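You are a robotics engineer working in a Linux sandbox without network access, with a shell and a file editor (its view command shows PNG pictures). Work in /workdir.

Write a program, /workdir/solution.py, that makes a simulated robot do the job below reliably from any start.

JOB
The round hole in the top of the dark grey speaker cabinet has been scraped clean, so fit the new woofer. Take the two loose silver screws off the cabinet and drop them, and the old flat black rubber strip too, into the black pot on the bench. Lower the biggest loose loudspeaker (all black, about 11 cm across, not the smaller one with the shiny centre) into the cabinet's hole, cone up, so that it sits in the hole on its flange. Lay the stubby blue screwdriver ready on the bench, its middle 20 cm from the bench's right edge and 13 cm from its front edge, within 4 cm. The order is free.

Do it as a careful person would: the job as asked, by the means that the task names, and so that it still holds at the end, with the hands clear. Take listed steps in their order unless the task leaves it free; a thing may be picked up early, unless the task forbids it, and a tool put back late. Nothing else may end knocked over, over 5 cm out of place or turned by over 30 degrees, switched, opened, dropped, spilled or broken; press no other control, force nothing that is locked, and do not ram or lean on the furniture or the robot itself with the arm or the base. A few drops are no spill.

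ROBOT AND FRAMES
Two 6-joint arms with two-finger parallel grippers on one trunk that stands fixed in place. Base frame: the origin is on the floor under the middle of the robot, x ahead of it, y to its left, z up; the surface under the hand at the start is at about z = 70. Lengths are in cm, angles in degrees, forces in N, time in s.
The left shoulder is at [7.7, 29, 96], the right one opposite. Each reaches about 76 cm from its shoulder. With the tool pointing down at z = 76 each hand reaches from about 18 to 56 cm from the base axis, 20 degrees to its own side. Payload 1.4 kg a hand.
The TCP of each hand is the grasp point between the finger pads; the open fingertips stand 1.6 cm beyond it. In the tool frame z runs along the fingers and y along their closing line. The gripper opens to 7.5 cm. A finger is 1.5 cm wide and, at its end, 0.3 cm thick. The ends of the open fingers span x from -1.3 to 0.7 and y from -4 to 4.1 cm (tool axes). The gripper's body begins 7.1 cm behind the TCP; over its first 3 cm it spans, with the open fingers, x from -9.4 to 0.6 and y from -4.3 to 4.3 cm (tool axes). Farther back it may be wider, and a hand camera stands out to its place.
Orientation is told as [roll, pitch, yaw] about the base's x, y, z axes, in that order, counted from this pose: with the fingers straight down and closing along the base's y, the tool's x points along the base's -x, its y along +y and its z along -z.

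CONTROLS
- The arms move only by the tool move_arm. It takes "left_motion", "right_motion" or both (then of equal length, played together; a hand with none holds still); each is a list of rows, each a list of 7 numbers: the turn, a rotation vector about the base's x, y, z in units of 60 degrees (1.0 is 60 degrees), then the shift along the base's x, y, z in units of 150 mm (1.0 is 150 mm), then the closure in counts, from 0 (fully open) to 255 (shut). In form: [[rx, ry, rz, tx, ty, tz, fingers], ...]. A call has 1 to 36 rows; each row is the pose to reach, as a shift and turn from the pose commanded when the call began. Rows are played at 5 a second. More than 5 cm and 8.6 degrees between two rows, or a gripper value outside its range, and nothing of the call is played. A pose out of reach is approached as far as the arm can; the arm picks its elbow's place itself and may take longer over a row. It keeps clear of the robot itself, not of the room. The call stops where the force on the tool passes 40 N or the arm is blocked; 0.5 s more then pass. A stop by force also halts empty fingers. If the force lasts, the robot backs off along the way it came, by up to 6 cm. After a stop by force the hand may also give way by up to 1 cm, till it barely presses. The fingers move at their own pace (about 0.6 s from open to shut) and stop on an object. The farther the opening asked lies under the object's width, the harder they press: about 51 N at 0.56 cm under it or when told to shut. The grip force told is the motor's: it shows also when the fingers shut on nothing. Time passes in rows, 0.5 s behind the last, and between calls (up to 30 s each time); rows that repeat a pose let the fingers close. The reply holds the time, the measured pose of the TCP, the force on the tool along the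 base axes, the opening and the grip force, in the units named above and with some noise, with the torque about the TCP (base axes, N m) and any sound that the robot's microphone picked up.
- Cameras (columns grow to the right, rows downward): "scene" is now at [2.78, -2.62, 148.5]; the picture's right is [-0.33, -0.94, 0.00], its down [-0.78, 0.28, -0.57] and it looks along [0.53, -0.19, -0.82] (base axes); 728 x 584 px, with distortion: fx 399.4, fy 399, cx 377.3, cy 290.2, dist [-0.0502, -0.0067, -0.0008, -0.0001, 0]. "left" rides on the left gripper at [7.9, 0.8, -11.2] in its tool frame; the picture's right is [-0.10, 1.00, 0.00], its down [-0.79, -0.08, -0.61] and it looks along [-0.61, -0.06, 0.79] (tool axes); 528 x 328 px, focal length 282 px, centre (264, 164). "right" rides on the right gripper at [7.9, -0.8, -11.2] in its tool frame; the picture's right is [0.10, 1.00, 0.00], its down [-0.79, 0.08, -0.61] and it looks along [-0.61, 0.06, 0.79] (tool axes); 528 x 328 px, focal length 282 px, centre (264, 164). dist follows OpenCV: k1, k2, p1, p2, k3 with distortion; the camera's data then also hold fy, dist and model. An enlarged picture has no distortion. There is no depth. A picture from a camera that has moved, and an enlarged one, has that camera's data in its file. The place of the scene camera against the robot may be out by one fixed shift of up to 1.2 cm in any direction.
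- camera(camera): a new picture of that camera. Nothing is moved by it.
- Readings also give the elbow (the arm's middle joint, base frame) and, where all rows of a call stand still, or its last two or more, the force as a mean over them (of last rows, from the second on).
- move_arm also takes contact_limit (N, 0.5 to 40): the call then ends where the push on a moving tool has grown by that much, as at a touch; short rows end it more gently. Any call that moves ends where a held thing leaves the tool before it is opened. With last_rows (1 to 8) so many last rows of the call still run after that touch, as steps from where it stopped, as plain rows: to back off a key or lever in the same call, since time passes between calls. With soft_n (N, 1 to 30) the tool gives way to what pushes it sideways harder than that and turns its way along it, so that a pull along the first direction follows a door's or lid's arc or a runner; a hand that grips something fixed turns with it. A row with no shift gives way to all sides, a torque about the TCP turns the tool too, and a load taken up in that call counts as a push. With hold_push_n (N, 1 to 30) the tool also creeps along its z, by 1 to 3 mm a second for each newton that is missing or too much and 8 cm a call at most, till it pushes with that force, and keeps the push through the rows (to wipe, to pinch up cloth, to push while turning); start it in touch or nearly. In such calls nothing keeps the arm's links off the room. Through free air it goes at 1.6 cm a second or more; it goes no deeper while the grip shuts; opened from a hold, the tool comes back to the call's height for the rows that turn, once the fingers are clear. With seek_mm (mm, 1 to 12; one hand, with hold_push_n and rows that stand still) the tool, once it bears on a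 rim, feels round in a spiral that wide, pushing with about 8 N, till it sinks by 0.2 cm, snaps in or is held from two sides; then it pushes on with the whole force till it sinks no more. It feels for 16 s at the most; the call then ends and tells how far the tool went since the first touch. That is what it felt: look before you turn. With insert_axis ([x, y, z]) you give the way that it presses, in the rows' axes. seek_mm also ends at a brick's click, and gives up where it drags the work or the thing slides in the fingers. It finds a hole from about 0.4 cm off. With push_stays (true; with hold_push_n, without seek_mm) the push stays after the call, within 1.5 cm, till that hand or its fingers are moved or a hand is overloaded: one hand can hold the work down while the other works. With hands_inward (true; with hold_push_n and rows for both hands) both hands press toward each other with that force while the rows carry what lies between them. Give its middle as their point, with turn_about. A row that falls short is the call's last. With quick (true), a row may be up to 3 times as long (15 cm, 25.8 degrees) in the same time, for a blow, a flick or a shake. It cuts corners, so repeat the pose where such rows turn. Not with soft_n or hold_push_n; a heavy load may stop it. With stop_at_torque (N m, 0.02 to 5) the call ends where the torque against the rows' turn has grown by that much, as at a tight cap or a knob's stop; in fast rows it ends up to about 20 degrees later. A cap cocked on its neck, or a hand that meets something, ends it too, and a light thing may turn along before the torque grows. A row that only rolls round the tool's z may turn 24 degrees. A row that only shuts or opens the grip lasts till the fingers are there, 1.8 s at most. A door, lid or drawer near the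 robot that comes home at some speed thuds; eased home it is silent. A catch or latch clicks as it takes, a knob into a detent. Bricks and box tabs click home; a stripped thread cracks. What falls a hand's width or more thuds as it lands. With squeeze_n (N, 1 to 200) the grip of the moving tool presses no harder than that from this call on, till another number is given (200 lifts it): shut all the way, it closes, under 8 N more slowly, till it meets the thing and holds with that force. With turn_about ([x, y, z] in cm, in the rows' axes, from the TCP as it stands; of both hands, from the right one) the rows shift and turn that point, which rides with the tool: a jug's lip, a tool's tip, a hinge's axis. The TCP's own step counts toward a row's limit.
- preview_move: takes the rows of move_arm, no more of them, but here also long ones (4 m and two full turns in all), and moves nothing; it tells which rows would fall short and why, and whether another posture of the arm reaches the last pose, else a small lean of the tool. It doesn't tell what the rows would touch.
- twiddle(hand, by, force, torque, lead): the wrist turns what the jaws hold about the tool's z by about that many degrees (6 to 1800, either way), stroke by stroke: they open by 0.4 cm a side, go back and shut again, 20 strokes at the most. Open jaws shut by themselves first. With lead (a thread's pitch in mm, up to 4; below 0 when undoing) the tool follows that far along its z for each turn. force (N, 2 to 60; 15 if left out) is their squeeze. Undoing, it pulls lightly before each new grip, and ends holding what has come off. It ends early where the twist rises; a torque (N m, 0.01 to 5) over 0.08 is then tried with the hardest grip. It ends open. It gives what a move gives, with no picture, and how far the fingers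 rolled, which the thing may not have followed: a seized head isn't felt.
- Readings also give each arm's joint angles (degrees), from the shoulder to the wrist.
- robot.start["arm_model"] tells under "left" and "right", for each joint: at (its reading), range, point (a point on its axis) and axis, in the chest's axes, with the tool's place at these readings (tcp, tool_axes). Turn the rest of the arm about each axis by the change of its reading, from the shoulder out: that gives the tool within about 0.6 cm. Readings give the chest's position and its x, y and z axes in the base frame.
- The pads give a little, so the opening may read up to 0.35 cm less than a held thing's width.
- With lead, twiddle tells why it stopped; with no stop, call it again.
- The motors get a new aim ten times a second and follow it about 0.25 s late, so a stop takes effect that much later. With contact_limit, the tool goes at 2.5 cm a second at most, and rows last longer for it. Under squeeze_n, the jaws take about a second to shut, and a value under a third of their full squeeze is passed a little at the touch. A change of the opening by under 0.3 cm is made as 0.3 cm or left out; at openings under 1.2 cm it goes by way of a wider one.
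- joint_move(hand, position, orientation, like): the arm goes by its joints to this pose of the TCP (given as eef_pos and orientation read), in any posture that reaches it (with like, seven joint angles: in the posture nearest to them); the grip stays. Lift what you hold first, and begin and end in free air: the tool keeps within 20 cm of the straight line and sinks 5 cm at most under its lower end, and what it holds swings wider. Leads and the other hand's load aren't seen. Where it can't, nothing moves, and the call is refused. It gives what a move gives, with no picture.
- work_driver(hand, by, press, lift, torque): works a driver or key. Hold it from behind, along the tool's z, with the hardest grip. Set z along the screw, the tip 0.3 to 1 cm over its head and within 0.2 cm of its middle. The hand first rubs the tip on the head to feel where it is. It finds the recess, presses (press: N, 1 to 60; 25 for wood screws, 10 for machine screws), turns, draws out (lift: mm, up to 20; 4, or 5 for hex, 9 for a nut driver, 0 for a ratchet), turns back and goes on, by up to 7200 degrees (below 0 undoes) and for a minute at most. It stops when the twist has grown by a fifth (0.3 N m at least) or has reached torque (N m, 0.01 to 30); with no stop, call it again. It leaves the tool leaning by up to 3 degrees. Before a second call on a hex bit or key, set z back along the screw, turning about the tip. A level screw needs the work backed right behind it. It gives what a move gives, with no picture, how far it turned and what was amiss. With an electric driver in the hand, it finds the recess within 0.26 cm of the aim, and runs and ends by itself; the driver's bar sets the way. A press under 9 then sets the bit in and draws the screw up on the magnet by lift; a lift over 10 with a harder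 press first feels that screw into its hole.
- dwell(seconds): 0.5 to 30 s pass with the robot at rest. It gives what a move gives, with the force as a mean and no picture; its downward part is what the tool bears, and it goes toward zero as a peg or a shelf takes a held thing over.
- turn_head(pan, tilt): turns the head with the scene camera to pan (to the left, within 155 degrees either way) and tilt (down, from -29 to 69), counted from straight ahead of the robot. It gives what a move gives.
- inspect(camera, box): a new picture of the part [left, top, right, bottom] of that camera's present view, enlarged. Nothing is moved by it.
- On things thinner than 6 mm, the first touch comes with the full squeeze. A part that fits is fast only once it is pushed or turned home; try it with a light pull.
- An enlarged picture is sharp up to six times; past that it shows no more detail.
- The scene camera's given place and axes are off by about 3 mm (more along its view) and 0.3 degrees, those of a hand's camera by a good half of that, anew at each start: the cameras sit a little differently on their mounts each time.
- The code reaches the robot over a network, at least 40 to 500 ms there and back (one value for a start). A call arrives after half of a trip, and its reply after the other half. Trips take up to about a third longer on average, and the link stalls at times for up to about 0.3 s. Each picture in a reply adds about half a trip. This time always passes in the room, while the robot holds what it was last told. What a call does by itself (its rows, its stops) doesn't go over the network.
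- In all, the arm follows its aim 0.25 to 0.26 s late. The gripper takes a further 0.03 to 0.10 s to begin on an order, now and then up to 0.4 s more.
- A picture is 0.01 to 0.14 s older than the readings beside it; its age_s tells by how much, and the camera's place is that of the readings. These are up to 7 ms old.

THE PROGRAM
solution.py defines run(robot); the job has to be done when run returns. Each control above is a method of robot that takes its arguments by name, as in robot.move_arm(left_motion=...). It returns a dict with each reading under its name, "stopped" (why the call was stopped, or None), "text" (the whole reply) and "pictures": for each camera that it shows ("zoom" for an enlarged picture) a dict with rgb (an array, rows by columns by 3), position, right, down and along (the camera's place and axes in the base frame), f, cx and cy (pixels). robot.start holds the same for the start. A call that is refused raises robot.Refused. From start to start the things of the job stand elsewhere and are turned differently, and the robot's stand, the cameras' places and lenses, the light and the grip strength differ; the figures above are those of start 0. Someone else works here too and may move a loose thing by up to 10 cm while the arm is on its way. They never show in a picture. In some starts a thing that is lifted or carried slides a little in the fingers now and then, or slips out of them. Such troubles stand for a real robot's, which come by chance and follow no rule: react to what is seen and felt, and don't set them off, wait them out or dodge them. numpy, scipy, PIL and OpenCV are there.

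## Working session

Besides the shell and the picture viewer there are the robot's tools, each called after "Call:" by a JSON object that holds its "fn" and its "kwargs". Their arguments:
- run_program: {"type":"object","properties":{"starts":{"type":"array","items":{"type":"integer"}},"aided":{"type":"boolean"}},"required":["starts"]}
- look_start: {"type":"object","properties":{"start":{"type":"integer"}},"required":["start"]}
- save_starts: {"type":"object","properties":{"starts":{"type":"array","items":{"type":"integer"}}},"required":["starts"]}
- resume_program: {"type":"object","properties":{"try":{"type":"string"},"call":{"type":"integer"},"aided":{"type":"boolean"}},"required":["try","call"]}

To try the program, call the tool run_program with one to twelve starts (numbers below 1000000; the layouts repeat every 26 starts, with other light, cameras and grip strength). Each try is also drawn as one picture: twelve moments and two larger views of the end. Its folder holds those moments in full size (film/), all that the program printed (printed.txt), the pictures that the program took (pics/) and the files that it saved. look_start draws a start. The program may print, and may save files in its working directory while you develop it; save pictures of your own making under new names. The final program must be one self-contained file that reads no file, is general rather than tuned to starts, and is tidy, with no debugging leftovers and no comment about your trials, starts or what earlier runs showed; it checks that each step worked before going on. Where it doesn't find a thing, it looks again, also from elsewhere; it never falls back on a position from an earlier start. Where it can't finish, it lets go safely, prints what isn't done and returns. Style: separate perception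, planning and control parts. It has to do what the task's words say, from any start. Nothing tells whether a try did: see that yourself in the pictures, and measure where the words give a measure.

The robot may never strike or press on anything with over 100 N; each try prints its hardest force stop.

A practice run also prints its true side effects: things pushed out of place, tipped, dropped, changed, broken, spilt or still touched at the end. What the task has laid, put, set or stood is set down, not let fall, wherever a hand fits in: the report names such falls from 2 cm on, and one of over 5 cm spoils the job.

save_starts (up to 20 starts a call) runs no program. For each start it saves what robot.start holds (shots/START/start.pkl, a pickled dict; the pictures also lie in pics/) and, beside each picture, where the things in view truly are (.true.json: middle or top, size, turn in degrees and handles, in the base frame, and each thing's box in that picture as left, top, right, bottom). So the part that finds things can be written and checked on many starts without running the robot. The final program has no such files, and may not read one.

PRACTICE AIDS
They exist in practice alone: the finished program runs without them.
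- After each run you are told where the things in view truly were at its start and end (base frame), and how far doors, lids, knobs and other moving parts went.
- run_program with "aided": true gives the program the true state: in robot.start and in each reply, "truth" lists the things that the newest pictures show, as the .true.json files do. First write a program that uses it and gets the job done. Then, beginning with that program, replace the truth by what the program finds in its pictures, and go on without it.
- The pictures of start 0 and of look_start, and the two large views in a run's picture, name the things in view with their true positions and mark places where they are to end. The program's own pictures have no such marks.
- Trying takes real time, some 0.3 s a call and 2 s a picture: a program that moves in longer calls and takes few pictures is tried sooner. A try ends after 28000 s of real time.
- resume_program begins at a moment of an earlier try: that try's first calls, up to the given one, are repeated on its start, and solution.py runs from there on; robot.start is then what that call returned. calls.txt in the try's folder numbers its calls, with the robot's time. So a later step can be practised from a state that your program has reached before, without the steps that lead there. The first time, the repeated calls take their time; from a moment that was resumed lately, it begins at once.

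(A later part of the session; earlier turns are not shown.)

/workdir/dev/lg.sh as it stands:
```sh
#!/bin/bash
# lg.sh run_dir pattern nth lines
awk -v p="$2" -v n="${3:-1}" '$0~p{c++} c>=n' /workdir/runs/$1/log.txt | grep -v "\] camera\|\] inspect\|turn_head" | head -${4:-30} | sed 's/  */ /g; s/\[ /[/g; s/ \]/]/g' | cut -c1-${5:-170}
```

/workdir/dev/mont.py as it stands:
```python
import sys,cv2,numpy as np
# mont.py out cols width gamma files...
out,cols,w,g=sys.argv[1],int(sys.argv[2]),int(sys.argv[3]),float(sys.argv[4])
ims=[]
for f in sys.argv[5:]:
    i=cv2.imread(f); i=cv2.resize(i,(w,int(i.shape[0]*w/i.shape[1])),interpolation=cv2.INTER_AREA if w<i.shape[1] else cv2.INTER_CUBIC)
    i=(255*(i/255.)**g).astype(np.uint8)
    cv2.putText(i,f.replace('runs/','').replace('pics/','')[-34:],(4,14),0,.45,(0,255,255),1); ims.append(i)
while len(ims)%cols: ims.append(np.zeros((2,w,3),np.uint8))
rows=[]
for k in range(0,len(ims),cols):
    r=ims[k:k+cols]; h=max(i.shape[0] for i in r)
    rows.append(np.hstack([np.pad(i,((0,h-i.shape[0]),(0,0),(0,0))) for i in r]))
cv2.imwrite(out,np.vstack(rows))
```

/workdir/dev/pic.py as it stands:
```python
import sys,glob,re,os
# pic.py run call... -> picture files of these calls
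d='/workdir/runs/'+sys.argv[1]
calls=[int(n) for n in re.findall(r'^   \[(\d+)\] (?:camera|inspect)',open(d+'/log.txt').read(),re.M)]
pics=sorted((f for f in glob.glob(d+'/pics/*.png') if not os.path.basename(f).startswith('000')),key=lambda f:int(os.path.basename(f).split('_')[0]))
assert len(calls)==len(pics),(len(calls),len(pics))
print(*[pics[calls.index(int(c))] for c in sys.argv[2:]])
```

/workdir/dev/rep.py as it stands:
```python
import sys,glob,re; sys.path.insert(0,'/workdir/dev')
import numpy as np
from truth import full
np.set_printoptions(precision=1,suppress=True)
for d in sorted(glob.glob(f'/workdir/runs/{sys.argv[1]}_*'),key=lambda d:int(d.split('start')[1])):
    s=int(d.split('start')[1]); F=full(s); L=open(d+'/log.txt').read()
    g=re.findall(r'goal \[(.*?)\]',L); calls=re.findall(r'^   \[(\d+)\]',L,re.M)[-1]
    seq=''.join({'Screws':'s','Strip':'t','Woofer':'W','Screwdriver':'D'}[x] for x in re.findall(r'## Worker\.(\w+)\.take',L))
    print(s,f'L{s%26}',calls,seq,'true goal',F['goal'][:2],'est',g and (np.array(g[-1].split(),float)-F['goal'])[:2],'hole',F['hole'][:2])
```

Call:
{"fn": "run_program", "kwargs": {"starts": [54,57,60,61,68,69], "aided": true}}

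```text
start 54: the program ran to its end; ended at 1028 s after 399 calls; force stops 0; side effects: none; picture: runs/025_start54/film.png
truly, at the start (base frame, cm): black rubber strip middle [31.9, -1.7, 70.1], turned 88.0 degrees; black pot top [52.3, -16.0, 70.4], turned 13.0 degrees; old screw middle [45.5, -41.0, 87.6], turned -135.0 degrees; new four-inch woofer middle [27.7, -22.8, 72.4], turned 159.0 degrees; round woofer hole top [42.5, -47.7, 82.3], turned -99.0 degrees; stubby screwdriver middle [19.1, -38.5, 71.6], turned -93.0 degrees; repair bench top top [68.1, -11.8, 70.0], turned -135.0 degrees; subwoofer cabinet middle [44.8, -48.1, 80.8], turned -99.0 degrees; pink repair ticket middle [39.0, -37.3, 70.1], its own corners [[42.4, -35.6, 70.0], [36.4, -34.6, 70.0], [35.7, -39.1, 70.0], [41.6, -40.0, 70.0]], 100% lying open; red speaker wire middle [54.0, -39.2, 72.3]; black speaker wire middle [54.3, -38.9, 72.4]; black flat screwdriver middle [39.4, -64.3, 72.9], turned -128.0 degrees; low black pot middle [52.3, -16.0, 74.3], turned 13.0 degrees; terminal tag middle [62.3, -24.5, 75.1], turned -85.0 degrees
truly, at the end (base frame, cm): black rubber strip middle [52.7, -16.0, 70.7], turned 13.0 degrees; new four-inch woofer middle [42.3, -47.8, 84.8], turned 114.0 degrees; stubby screwdriver middle [19.1, -38.5, 71.6], turned -93.0 degrees; repair bench top top [68.1, -11.8, 70.0], turned -135.0 degrees; subwoofer cabinet middle [44.8, -48.1, 80.8], turned -99.0 degrees; black flat screwdriver middle [39.4, -64.3, 72.9], turned -128.0 degrees; pink repair ticket middle [39.0, -37.3, 70.1], its own corners [[42.4, -35.6, 70.0], [36.4, -34.6, 70.0], [35.7, -39.1, 70.0], [41.6, -40.0, 70.0]], 100% lying open
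truly, parts that move: radio volume knob turns from 0 (shut) to 270 (open) degrees: 0 at the start, 0 to 0 on the way, 0 at the end; right bench drawer slides from 0 (shut) to 280 (open) mm: 0 at the start, 0 to 0 on the way, 0 at the end; radio tuning knob turns from 0 (shut) to 270 (open) degrees: 0 at the start, 0 to 0 on the way, 0 at the end; radio tone knob turns from 0 (shut) to 270 (open) degrees: 0 at the start, 0 to 0 on the way, 0 at the end; left bench drawer slides from 0 (shut) to 280 (open) mm: 0 at the start, 0 to 0 on the way, 0 at the end; lighter key slides from 0 (shut) to 4 (open) mm: -0 at the start, -0 to -0 on the way, -0 at the end
woofer: no way to seat it from this grasp
woofer: no way to seat it from this grasp
woofer: no way to seat it from this grasp
screwdriver: can't find the screwdriver
screwdriver: can't find the screwdriver
screwdriver: can't find the screwdriver
screwdriver: can't find the screwdriver
screwdriver: can't find the screwdriver
screwdriver: can't find the screwdriver
screwdriver: can't find the screwdriver
screwdriver: can't find the screwdriver
screwdriver: can't find the screwdriver
screwdriver: can't find the screwdriver
Not done: the screwdriver in its place on the bench

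start 57: the program ran to its end; ended at 403 s after 185 calls; force stops 0; side effects: none; picture: runs/025_start57/film.png
truly, at the start (base frame, cm): black rubber strip middle [37.6, 14.6, 70.1], turned 142.0 degrees; new four-inch woofer middle [31.9, -3.1, 72.4], turned -124.0 degrees; stubby screwdriver middle [47.2, -13.4, 71.6], turned -63.0 degrees; repair bench top top [61.5, 39.8, 70.0], turned -90.0 degrees; iron socket switch middle [27.2, -5.0, 61.1], turned to -12.0 degrees (shut -12.0, open 12.0); low black pot middle [52.9, 28.0, 74.3], turned 67.0 degrees
truly, at the end (base frame, cm): black rubber strip middle [53.4, 28.0, 70.5], turned -175.0 degrees; new four-inch woofer middle [68.4, -4.0, 84.8], turned -107.0 degrees; stubby screwdriver middle [38.4, -1.8, 71.6], turned -59.0 degrees; repair bench top top [61.5, 39.8, 70.0], turned -90.0 degrees
truly, parts that move: iron socket switch turns from -12 (shut) to 12 (open) degrees: -12 at the start, -12 to -12 on the way, -12 at the end; lighter key slides from 0 (shut) to 4 (open) mm: -0 at the start, -0 to -0 on the way, -0 at the end; radio volume knob turns from 0 (shut) to 270 (open) degrees: 0 at the start, 0 to 0 on the way, 0 at the end; radio tuning knob turns from 0 (shut) to 270 (open) degrees: 0 at the start, 0 to 0 on the way, 0 at the end; radio tone knob turns from 0 (shut) to 270 (open) degrees: 0 at the start, 0 to 0 on the way, 0 at the end; right bench drawer slides from 0 (shut) to 280 (open) mm: 0 at the start, 0 to 0 on the way, 0 at the end
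woofer: the fingers shut to 0.0 cm

start 60: the program ran to its end; ended at 679 s after 326 calls; force stops 0; side effects: none; picture: runs/025_start60/film.png
truly, at the start (base frame, cm): black rubber strip middle [30.6, 18.1, 70.1], turned 1.0 degrees; black pot top [46.7, 29.3, 70.4], turned 10.0 degrees; new four-inch woofer middle [33.1, -2.9, 72.4], turned -45.0 degrees; round woofer hole top [68.8, -3.7, 82.3], turned -54.0 degrees; stubby screwdriver middle [49.2, -13.0, 71.6], turned 25.0 degrees; repair bench top top [61.5, 39.8, 70.0], turned -90.0 degrees; low black pot middle [46.7, 29.3, 74.3], turned 10.0 degrees; iron socket switch middle [27.2, -5.0, 61.1], turned to -12.0 degrees (shut -12.0, open 12.0); right bench drawer middle [42.5, 23.0, 59.7], slid to 0.0 (shut 0.0, open 28.0); pink repair ticket middle [59.0, 1.2, 70.1], its own corners [[60.1, 4.8, 70.0], [55.3, 1.2, 70.0], [57.9, -2.4, 70.0], [62.7, 1.1, 70.0]], 100% lying open
truly, at the end (base frame, cm): black rubber strip middle [47.1, 29.5, 71.0], turned 4.0 degrees; new four-inch woofer middle [68.4, -3.8, 84.8], turned -15.0 degrees; stubby screwdriver middle [38.3, -1.1, 71.6], turned 42.0 degrees; repair bench top top [61.5, 39.8, 70.0], turned -90.0 degrees
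truly, parts that move: iron socket switch turns from -12 (shut) to 12 (open) degrees: -12 at the start, -12 to -12 on the way, -12 at the end; right bench drawer slides from 0 (shut) to 280 (open) mm: 0 at the start, 0 to 0 on the way, 0 at the end; radio volume knob turns from 0 (shut) to 270 (open) degrees: 0 at the start, 0 to 0 on the way, 0 at the end; radio tuning knob turns from 0 (shut) to 270 (open) degrees: 0 at the start, 0 to 0 on the way, 0 at the end; radio tone knob turns from 0 (shut) to 270 (open) degrees: 0 at the start, 0 to 0 on the way, 0 at the end; radio mode slider slides from 0 (shut) to 12 (open) mm: 0 at the start, 0 to 0 on the way, 0 at the end
Not done: the screwdriver in its place on the bench

start 61: the program ran to its end; ended at 786 s after 421 calls; force stops 0; side effects: none; picture: runs/025_start61/film.png
truly, at the start (base frame, cm): black rubber strip middle [37.2, 11.3, 70.1], turned -154.0 degrees; black pot top [46.6, 21.3, 70.4], turned -173.0 degrees; new four-inch woofer middle [37.1, -3.2, 72.4], turned -176.0 degrees; round woofer hole top [63.8, -8.7, 82.3], turned -54.0 degrees; stubby screwdriver middle [39.7, -17.4, 71.6], turned 99.0 degrees; repair bench top top [56.5, 34.8, 70.0], turned -90.0 degrees; low black pot middle [46.6, 21.3, 74.3], turned -173.0 degrees; terminal tag middle [61.4, 21.8, 75.1], turned -40.0 degrees; pink repair ticket middle [54.0, -3.8, 70.1], its own corners [[55.1, -0.2, 70.0], [50.3, -3.8, 70.0], [52.9, -7.4, 70.0], [57.7, -3.9, 70.0]], 100% lying open; amplifier board middle [60.6, 29.7, 76.6], turned -90.0 degrees; right bench drawer middle [37.5, 18.0, 59.7], slid to 0.0 (shut 0.0, open 28.0); three-inch woofer middle [64.9, 24.4, 76.7], turned -78.0 degrees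; subwoofer cabinet middle [65.7, -7.3, 80.8], turned -54.0 degrees; radio volume knob middle [59.1, 41.0, 80.6], turned to 0.0 degrees (shut 0.0, open 270.0)
truly, at the end (base frame, cm): black rubber strip middle [47.0, 21.5, 70.5], turned -8.0 degrees; old screw middle [49.4, 23.3, 71.1], turned 134.0 degrees; new four-inch woofer middle [63.6, -8.6, 84.8], turned 174.0 degrees; stubby screwdriver middle [34.1, -5.9, 71.6], turned 113.0 degrees; repair bench top top [56.5, 34.8, 70.0], turned -90.0 degrees
truly, parts that move: right bench drawer slides from 0 (shut) to 280 (open) mm: 0 at the start, 0 to 0 on the way, 0 at the end; radio volume knob turns from 0 (shut) to 270 (open) degrees: 0 at the start, 0 to 0 on the way, 0 at the end; lighter key slides from 0 (shut) to 4 (open) mm: -0 at the start, -0 to -0 on the way, -0 at the end; radio tuning knob turns from 0 (shut) to 270 (open) degrees: 0 at the start, 0 to 0 on the way, 0 at the end; radio tone knob turns from 0 (shut) to 270 (open) degrees: 0 at the start, 0 to 0 on the way, 0 at the end; iron socket switch turns from -12 (shut) to 12 (open) degrees: -12 at the start, -12 to -12 on the way, -12 at the end; iron heat dial turns from 0 (shut) to 240 (open) degrees: 140 at the start, 140 to 140 on the way, 140 at the end
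woofer: the fingers don't find its ear
screwdriver: it is not where it was
CUT

start 68: the program ran to its end; ended at 465 s after 216 calls; force stops 0; side effects: none; picture: runs/025_start68/film.png
truly, at the start (base frame, cm): black rubber strip middle [31.3, 19.2, 70.1], turned -64.0 degrees; black pot top [44.4, 13.8, 70.4], turned -77.0 degrees; new four-inch woofer middle [35.0, -7.1, 72.4], turned -165.0 degrees; round woofer hole top [58.8, -8.7, 82.3], turned -54.0 degrees; stubby screwdriver middle [36.3, -18.2, 71.6], turned -178.0 degrees; repair bench top top [51.5, 34.8, 70.0], turned -90.0 degrees; low black pot middle [44.4, 13.8, 74.3], turned -77.0 degrees; subwoofer cabinet middle [60.7, -7.3, 80.8], turned -54.0 degrees; pink repair ticket middle [49.0, -3.8, 70.1], its own corners [[50.1, -0.2, 70.0], [45.3, -3.8, 70.0], [47.9, -7.4, 70.0], [52.7, -3.9, 70.0]], 100% lying open; terminal tag middle [56.4, 21.8, 75.1], turned -40.0 degrees; amplifier board middle [55.6, 29.7, 76.6], turned -90.0 degrees; three-inch woofer middle [59.9, 24.4, 76.7], turned -78.0 degrees; short cream wire middle [60.9, 20.1, 75.1], turned -90.0 degrees; radio volume knob middle [54.1, 41.0, 80.6], turned to 0.0 degrees (shut 0.0, open 270.0); black speaker wire middle [60.9, 5.8, 72.4]; red speaker wire middle [60.9, 5.4, 72.3]
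truly, at the end (base frame, cm): black rubber strip middle [44.8, 13.5, 70.5], turned -24.0 degrees; black pot top [44.4, 13.8, 70.4], turned -77.0 degrees; new four-inch woofer middle [59.1, -9.0, 84.8], turned 177.0 degrees; stubby screwdriver middle [27.9, -8.8, 71.6], turned -132.0 degrees; repair bench top top [51.5, 34.8, 70.0], turned -90.0 degrees
truly, parts that move: radio volume knob turns from 0 (shut) to 270 (open) degrees: 0 at the start, 0 to 0 on the way, 0 at the end; radio tuning knob turns from 0 (shut) to 270 (open) degrees: 0 at the start, 0 to 0 on the way, 0 at the end; radio tone knob turns from 0 (shut) to 270 (open) degrees: 0 at the start, 0 to 0 on the way, 0 at the end; iron heat dial turns from 0 (shut) to 240 (open) degrees: 140 at the start, 140 to 140 on the way, 140 at the end

start 69: the program ran to its end; ended at 402 s after 176 calls; force stops 0; side effects: none; picture: runs/025_start69/film.png
truly, at the start (base frame, cm): black rubber strip middle [38.3, 22.8, 70.1], turned -24.0 degrees; black pot top [45.9, 11.5, 70.4], turned 87.0 degrees; new four-inch woofer middle [32.4, 8.4, 72.4], turned -173.0 degrees; stubby screwdriver middle [46.0, -12.2, 71.6], turned 76.0 degrees; repair bench top top [61.5, 39.8, 70.0], turned -90.0 degrees; low black pot middle [45.9, 11.5, 74.3], turned 87.0 degrees; iron socket switch middle [27.2, -5.0, 61.1], turned to -12.0 degrees (shut -12.0, open 12.0); right bench drawer middle [42.5, 23.0, 59.7], slid to 0.0 (shut 0.0, open 28.0); pink repair ticket middle [59.0, 1.2, 70.1], its own corners [[60.1, 4.8, 70.0], [55.3, 1.2, 70.0], [57.9, -2.4, 70.0], [62.7, 1.1, 70.0]], 100% lying open
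truly, at the end (base frame, cm): black rubber strip middle [46.4, 11.2, 71.0], turned -30.0 degrees; black pot top [45.9, 11.3, 70.4], turned 87.0 degrees; old screw middle [47.9, 10.5, 70.7], turned -98.0 degrees; old screw middle [49.0, 11.5, 71.1], turned -89.0 degrees; new four-inch woofer middle [68.5, -3.9, 84.8], turned -124.0 degrees; stubby screwdriver middle [39.4, -3.6, 71.6], turned 138.0 degrees; repair bench top top [61.5, 39.8, 70.0], turned -90.0 degrees
truly, parts that move: iron socket switch turns from -12 (shut) to 12 (open) degrees: -12 at the start, -12 to -12 on the way, -12 at the end; right bench drawer slides from 0 (shut) to 280 (open) mm: 0 at the start, 0 to 0 on the way, 0 at the end; radio volume knob turns from 0 (shut) to 270 (open) degrees: 0 at the start, 0 to 0 on the way, 0 at the end; radio tuning knob turns from 0 (shut) to 270 (open) degrees: 0 at the start, 0 to 0 on the way, 0 at the end; radio tone knob turns from 0 (shut) to 270 (open) degrees: 0 at the start, 0 to 0 on the way, 0 at the end
strip: the fingers shut to 0.0 cm
```

```bash
cd /workdir; python3 dev/rep.py 025; for s in 60 61; do echo == $s; awk '/Screwdriver.done/{f=1} f' runs/025_start$s/log.txt | grep "TRUE stubby\|lay it in\|find_edge.*<\|confirm.*DRIVER" | uniq | sed 's/  */ /g; s/(scene.*) ->/s/; s/(left.*) ->/l/;s/(right.*) ->/r/' | head -14 | cut -c1-80; done; bash dev/lg.sh 025_start61 Screwdriver.take 2 26 130 | grep -v "##"
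```

```text
54 L2 399 sstWW true goal [ 22.5 -25.6] est [ 0.8 -0.8] hole [ 42.5 -47.7]
57 L5 185 sstWWDD true goal [39.  -2.2] est [-0.5  0. ] hole [68.8 -3.7]
60 L8 326 sstWDDDDDDDD true goal [39.  -2.2] est [-1.2  0.4] hole [68.8 -3.7]
61 L9 421 sstWWDDDDDDD true goal [34.  -7.2] est [1.5 1.2] hole [63.8 -8.7]
68 L16 216 sstWDD true goal [29.  -7.2] est [-0.1  0.3] hole [58.8 -8.7]
69 L17 176 ssttWD true goal [39.  -2.2] est [-0.4 -0.4] hole [68.8 -3.7]
== 60
 confirm s <[ 47.2 -12.16 71.95] y27 t0.0>
 find_edge s <[24.87 13.27 70. ] y-0 t0.0>
 confirm s <[ 47.27 -12.04 71.95] y25 t0.0>
 find_edge s <[ 43.75 -21.73 70. ] y90 t0.0>
 confirm s <[ 47.27 -12.04 71.95] y25 t0.0>
 plan lay it in its place (1.85 <[37.77 -1.83 71.95] y29 t0.0>)
 TRUE stubby screwdriver [37.4, -1.8, 71.6] 26.0 0
 confirm s <[35.6 -1.2 71.95] y26 t0.0>
 find_edge s <[24.87 13.45 70. ] y-0 t0.0>
 confirm s <[35.62 -1.09 71.95] y25 t0.0>
 find_edge s <[ 44.31 -21.73 70. ] y90 t0.0>
 confirm s <[35.62 -1.09 71.95] y25 t0.0>
 plan lay it in its place (1.85 <[37.83 -1.83 71.95] y25 t0.0>)
 TRUE stubby screwdriver [37.7, -0.5, 71.6] 28.0 0
== 61
 confirm s <[ 38.94 -16.25 71.95] y104 t0.0>
 find_edge s <[ 41.47 -25.97 70. ] y91 t0.0>
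 confirm s <[ 39. -16.13 71.95] y103 t0.0>
 find_edge r <[22.44 -6.84 70. ] y5 t0.0>
 confirm r None
 plan lay it in its place (1.85 <[35.44 -6.16 71.95] y107 t0.0>)
 TRUE stubby screwdriver [34.8, -5.1, 71.6] 99.0 0
 confirm s <[34.05 -3.87 71.95] y102 t0.0>
 find_edge s <[ 41.88 -26.04 70. ] y91 t0.0>
 confirm s <[34.09 -3.79 71.95] y102 t0.0>
 find_edge r <[22.49 -6.64 70. ] y4 t0.0>
 confirm r None
 plan lay it in its place (1.85 <[35.49 -6.2 71.95] y105 t0.0>)
 TRUE stubby screwdriver [34.8, -5.8, 71.6] 98.0 0
 plan reach it (3.80 (right <[-2.7 0. 0.7] y180 t180.0>))
 [214] r 2r [0. 0. 0.] -> [25.27 -2.65 89.02] az-76/16 F [-1.7, -3.7, -0.2] gap 6.42 
 [215] r 8r [8.68 -0.71 -7.71] -> [34.13 -2.98 81.7] az12/0 F [-0.3, 1.4, 1.1] gap 6.42 
 find_on_bench DRIVER -> 1 (<[36.35 -5.43 71.95] y105 t0.0>) [0.68]
 [217] r 11r [2.89 -5.13 -5.22] -> [37.03 -8.14 76.48] az-165/0 F [-0.7, 0.3, 0.9] gap 6.42 
 [218] r 10r [-0.14 0.13 -3.48] -> [36.93 -8.04 72.81] az-143/1 F [-1.6, -0.6, 2.4] gap 6.42 
 [219] r 14r [0. 0. 0.] -> [36.97 -8.07 71.78] az-134/1 F [-3.4, -2.8, 8.1] gap 6.42 hold_push_n insert_axis
 [220] r 3r [0.02 0.02 0.85] -> [36.97 -8.07 71.79] az-134/1 F [-0.6, -0.7, 2.9] gap 6.42 
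 [221] r 4r [0. 0. 0.] -> [36.16 -8.34 71.7] az-157/2 F [-1.1, 0.2, 3.6] gap 3.42 squeeze_n
 [222] r 10r [0.24 0.21 7.16] -> [36.47 -8.25 77.48] az-158/2 F [-0.7, 0.4, -3.1] gap 3.42 
 plan lay it in its place (1.85 <[35.49 -6.2 71.95] y105 t0.0>)
 [223] r 3r [-0.18 -0.86 1.02] -> [36.44 -8.73 78.89] az-24/1 F [5.9, 4.0, -2.8] gap 3.42 
 [224] r 7r [-0.56 -0.36 -4.91] -> [36.16 -9.09 74.69] az-74/1 F [-1.1, -0.7, 1.1] gap 3.42 
 [225] r 14r [0. 0. 0.] -> [36.27 -9. 71.73] az-56/1 F [-3.0, -2.1, 5.7] gap 3.42 hold_push_n insert_axis
 [226] r 2r [0. 0. 0.] -> [37.09 -8.8 71.88] az-9/2 F [-1.6, -0.8, 6.2] gap 5.43 
 [227] r 13r [0.22 0.19 7.84] -> [36.27 -9.17 77.92] az-41/1 F [-0.6, 0.8, -2.0] gap 5.43 
 [228] r 22r [0.75 -30.48 14.84] -> [37.16 -39.24 92.95] az-14/11 F [0.7, 1.2, -1.5] gap 5.43 
 [229] r 22r [-22.17 -12.04 10.97] -> [15.04 -51.53 103.98] az-68/22 F [0.0, 1.3, -2.7] gap 5.43 
 TRUE stubby screwdriver [34.8, -5.8, 71.6] 98.0 0
 fit_ring (scene <[46.14 22.91 78.5] y0 t0.0> 5.10) -> <[46.1 22.94 78.5] y-0 t0.1>
 find_ring (scene POT 5.10 <[45. 0. 70.] y0 t0.0> 60) -> <[46.1 22.94 78.5] y-0 t0.1>
 find_ring (scene HOLE 5.50 <[45. 0. 70.] y0 t0.0> 60) -> None
 find_on_bench WOOFER -> 1 (<[47.86 24.02 74.8] y0 t0.0>) [0.73]
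```

```bash
cd /workdir; awk '/Screwdriver.done/{f=1} f' runs/025_start54/log.txt | grep -A6 "camera [lr]" | grep "camera\|bench DRIVER\|confirm.*DRIVER" | head -10 | sed 's/  */ /g'| cut -c1-100;  awk '/Screwdriver.done/{f=1} f' runs/025_start61/log.txt | grep -A1 "camera [lr]" | grep -v "^--" | sed 's/  */ /g'| cut -c1-80 | paste - - | head -14
```

```text
 [141] camera right
 find_on_bench DRIVER -> 0 () []
 [145] camera right
 find_on_bench DRIVER -> 0 () []
 [150] camera right
 [155] camera left
 find_on_bench DRIVER -> 0 () []
 [169] camera right
 find_on_bench DRIVER -> 0 () []
 [173] camera right
 [176] camera right	 TRUE subwoofer cabinet [65.8, -7.3, 80.8] -54.0 0
 [181] camera right	 find_on_bench DRIVER -> 1 (<[ 40.65 -17.89 71.95] y107 t0.0>) [0.78]
 [211] camera right	 find_ring (right HOLE 5.50 <[45. 0. 70.] y0 t0.0> 60) -> None
 [216] camera right	 find_on_bench DRIVER -> 1 (<[36.35 -5.43 71.95] y105 t0.0>) [0.68]
 [246] camera right	 find_ring (right HOLE 5.50 <[45. 0. 70.] y0 t0.0> 60) -> None
 [252] camera right	 find_on_bench DRIVER -> 1 (<[36.27 -6.07 71.95] y107 t0.0>) [0.65]
 [283] camera right	 find_ring (right HOLE 5.50 <[45. 0. 70.] y0 t0.0> 60) -> None
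 [289] camera right	 find_on_bench DRIVER -> 1 (<[35.61 -5.73 71.95] y112 t0.0>) [0.72]
 [316] camera right	 find_ring (right HOLE 5.50 <[45. 0. 70.] y0 t0.0> 60) -> None
 [335] camera right	 find_ring (right HOLE 5.50 <[45. 0. 70.] y0 t0.0> 60) -> None
 [341] camera right	 find_on_bench DRIVER -> 0 () []
 [360] camera right	 find_ring (right HOLE 5.50 <[45. 0. 70.] y0 t0.0> 60) -> None
 [366] camera right	 find_on_bench DRIVER -> 1 (<[35.63 -6.09 71.95] y113 t0.0>) [0.77]
 [397] camera right	 find_ring (right HOLE 5.50 <[45. 0. 70.] y0 t0.0> 60) -> None
```

```bash
cd /workdir; python3 dev/mont.py /tmp/m.png 3 528 0.7 $(python3 dev/pic.py 025_start54 141 145 150) $(python3 dev/pic.py 025_start61 211 216 341)
```

```text
(no output)
```

View /tmp/m.png

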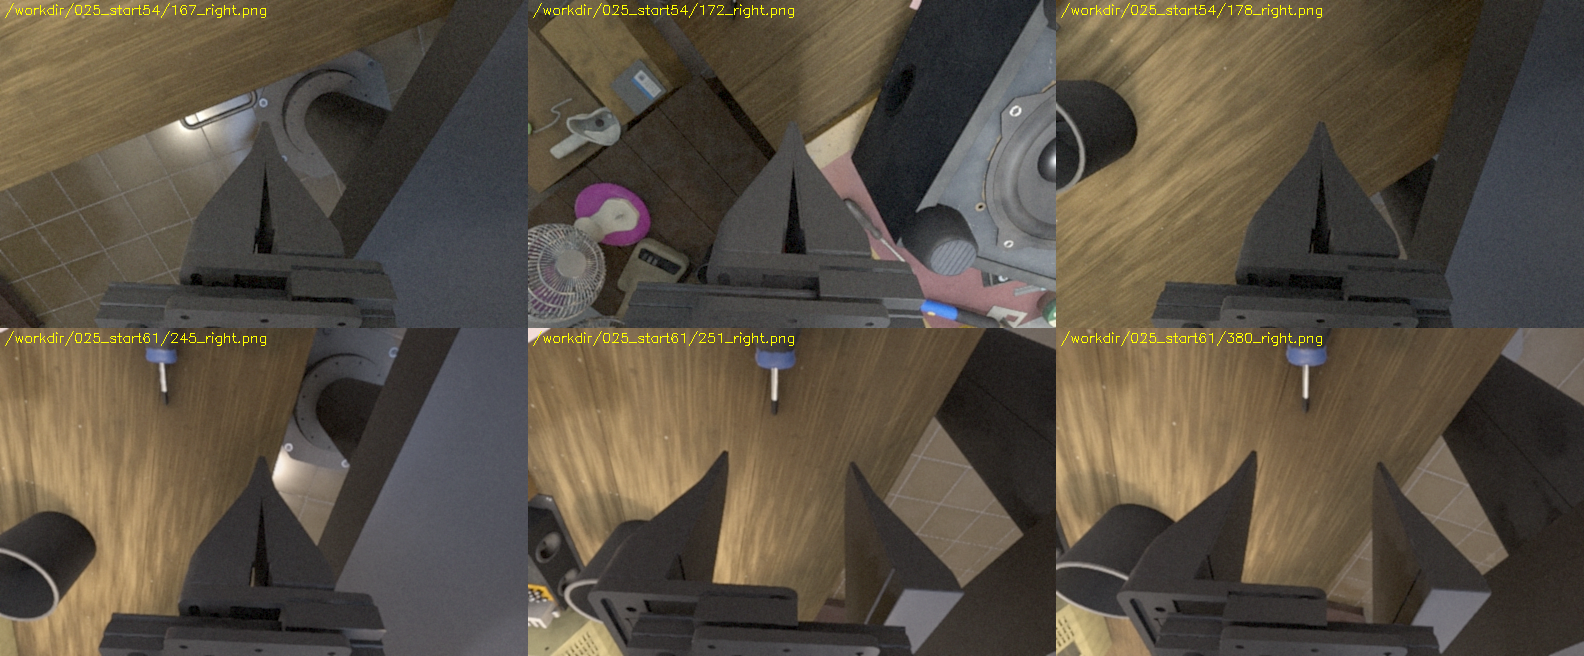

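```bash
cd /workdir; F='find_\|fit_ring\|confirm\|-> None\|2r .0\|##\|scene'; bash dev/lg.sh 025_start57 Woofer.take 1 22 140 | grep -v "$F"; echo; bash dev/lg.sh 025_start61 Woofer.take 1 42 140 | grep -v "$F" | grep -v " 3r "; echo;  bash dev/lg.sh 025_start69 Strip.take 1 22 140 | grep -v "fit_ring\|confirm\|##\|scene"
```

```text
 plan reach it (5.93 (left <[-0.18 6.35 0.12] y170 t110.0> -10 -90 [0. 0. 1.]))
 [102] l 28r [13.11 -42.91 -16.47] -> [28.83 8.94 88.58] az-90/40 F [0.7, 0.2, 2.3] gap 2.7 
 fit_woofer (left (<[31.16 -2.54 74.8] y-1 t0.0> <[31.16 -2.54 74.8] y2 t0.0> <[31.16 -2.54 74.8] y5 t0.0> <[31.16 -2.54 74.8] y8 t0.0> <[31
 [104] l 17r [1.29 -3.31 -13.2] -> [30.12 5.63 75.09] az-90/70 F [1.1, 1.5, 5.0] gap 2.7 
 [105] l 3r [0.29 0.09 0.41] -> [30.07 5.69 75.14] az-90/70 F [1.0, -1.6, -3.1] gap 2.7 
 [106] l 3r [0.2 0.05 0.25] -> [30.07 5.68 75.31] az-90/70 F [0.7, 0.0, -3.5] gap 2.7 
 [107] l 3r [0.32 0.02 0.16] -> [30.23 5.68 75.43] az-90/70 F [-1.2, -0.9, -3.7] gap 2.7 
 [108] l 9r [-0.16 -2.83 -1.6] -> [30.51 3. 74.54] az-90/70 F [-0.4, 1.8, 2.4] gap 2.7 
 [109] l 4r [0. 0. 0.] -> [30.48 3.04 74.36] az-89/70 F [-0.5, 0.8, 1.4] gap 0.0 squeeze_n
 !! Worker.Woofer.take the fingers shut to 0.0 cm
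 [111] l 10r [0.26 3.87 5.03] -> [30.57 6.66 78.97] az-89/70 F [1.4, -1.3, -3.5] gap 0.99 
 [112] l 36r [-15.68 45.37 25.13] -> [15.2 52.04 104.21] az67/22 F [1.2, -0.5, -2.3] gap 0.99 
 TRUE new four-inch woofer [38.2, 2.1, 72.4] -120.0 0

 plan reach it (10.29 (left <[-0.49 6.12 0.23] y-160 t120.0> 20 -90 [0. 0. 1.]))
 [100] l 29r [22.14 -45.09 -14.47] -> [37.39 7.24 90.51] az-111/30 F [-3.5, 2.0, -0.1] gap 2.66 
 fit_woofer (left (<[36.21 -1.78 74.8] y-53 t0.0> <[36.21 -1.78 74.8] y-50 t0.0> <[36.21 -1.78 74.8] y-47 t0.0> <[36.21 -1.78 74.8] y-44 t0.
 fit_woofer (left (<[37.38 0.55 73.32] y-53 t0.0> <[37.38 0.55 73.32] y-50 t0.0> <[37.38 0.55 73.32] y-47 t0.0> <[37.38 0.55 73.32] y-44 t0.
 fit_woofer (left (<[38.93 -0.75 75.53] y-53 t0.0> <[38.93 -0.75 75.53] y-50 t0.0> <[38.93 -0.75 75.53] y-47 t0.0> <[38.93 -0.75 75.53] y-44
 fit_woofer (left (<[37.77 -3.09 77.01] y-53 t0.0> <[37.77 -3.09 77.01] y-50 t0.0> <[37.77 -3.09 77.01] y-47 t0.0> <[37.77 -3.09 77.01] y-44
 [102] l 16r [3.96 -4.93 -15.42] -> [41.47 2.11 75.68] az-111/61 F [-5.2, 1.4, 3.6] gap 2.66 
 [107] l 9r [-1.17 -2.44 -1.95] -> [40.33 -0.21 74.93] az-112/62 F [-0.9, 1.7, 7.3] gap 2.7 
 [108] l 4r [0.21 0.4 -0.93] -> [40.32 -0.17 74.77] az-111/63 F [-6.5, 0.8, 13.0] gap 2.7 
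 [109] l 4r [0.14 0.19 -0.83] -> [40.43 -0.18 74.7] az-111/62 F [-4.4, 1.5, 12.3] gap 2.74 
 [110] l 4r [0. 0. 0.] -> [40.43 -0.39 74.87] az-111/63 F [1.9, 1.8, 9.8] gap 1.6 squeeze_n
 [115] l 4r [0. 0. 0.] -> [40.52 -0.29 74.66] az-111/64 F [-2.0, -2.3, 9.3] gap 1.56 squeeze_n
 [119] l 4r [0. 0. 0.] -> [40.77 0.36 74.59] az-111/64 F [-0.7, -3.2, 8.0] gap 1.6 squeeze_n
 [124] l 4r [0. 0. 0.] -> [41.04 1.19 74.49] az-111/63 F [-0.5, -1.7, 9.5] gap 1.67 squeeze_n
 [128] l 4r [0. 0. 0.] -> [41.23 1.71 74.5] az-111/63 F [-2.7, -3.4, 10.0] gap 1.67 squeeze_n
 !! Worker.Woofer.take the fingers don't find its ear
 [132] l 10r [1.58 3.26 5.68] -> [42.73 7.87 75.13] az-111/55 F [3.7, -1.7, -3.2] gap 3.34 

 plan reach it (7.89 (left <[0.55 -0. 1.5] y-0 t160.0>))
 [77] l 2r [0. 0. 0.] -> [15.01 51.71 104.44] az69/23 F [0.6, -0.6, -1.7] gap 3.84 
 [78] l 24r [19.75 -28.29 -24.43] -> [35.02 23.6 80.47] az-23/20 F [0.8, 1.3, 1.6] gap 3.84 
 find_on_bench STRIP -> 2 (<[37.44 22.73 70.2] y159 t0.0> <[33.53 23.71 70.2] y175 t0.0>) [0.97 0.61]
 [80] l 10r [2.31 -0.67 -6.62] -> [36.98 22.81 73.69] az-22/20 F [-0.1, 0.1, 0.2] gap 3.84 
 [81] l 14r [0. 0. 0.] -> [37.13 22.74 71.35] az-22/21 F [-4.5, 1.3, 8.7] gap 3.84 hold_push_n insert_axis
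 [82] l 2r [0. 0. 0.] -> [37.14 22.63 71.31] az-21/21 F [-2.5, 0.7, 7.1] gap 1.84 
 [83] l 14r [0. 0. 0.] -> [37.14 22.63 71.3] az-21/21 F [-2.9, 2.0, 9.7] gap 1.84 hold_push_n insert_axis
 [84] l 4r [0. 0. 0.] -> [36.94 22.14 71.3] az-25/20 F [-2.4, 0.6, 8.0] gap 0.0 squeeze_n
 !! Worker.Strip.take the fingers shut to 0.0 cm
 [85] l 2r [0. 0. 0.] -> [37.13 22.28 71.29] az-24/21 F [-2.1, -0.3, 7.3] gap 1.01 
 [86] l 10r [-0.92 0.6 7.35] -> [35.83 23.23 77.55] az-22/21 F [-0.2, -0.8, -2.1] gap 0.99 
 [87] l 25r [-21.06 28.86 26.45] -> [15.17 52.43 104.04] az71/22 F [1.3, 0.3, -2.8] gap 0.99 
 TRUE black rubber strip [38.3, 28.4, 70.1] -25.0 0
```

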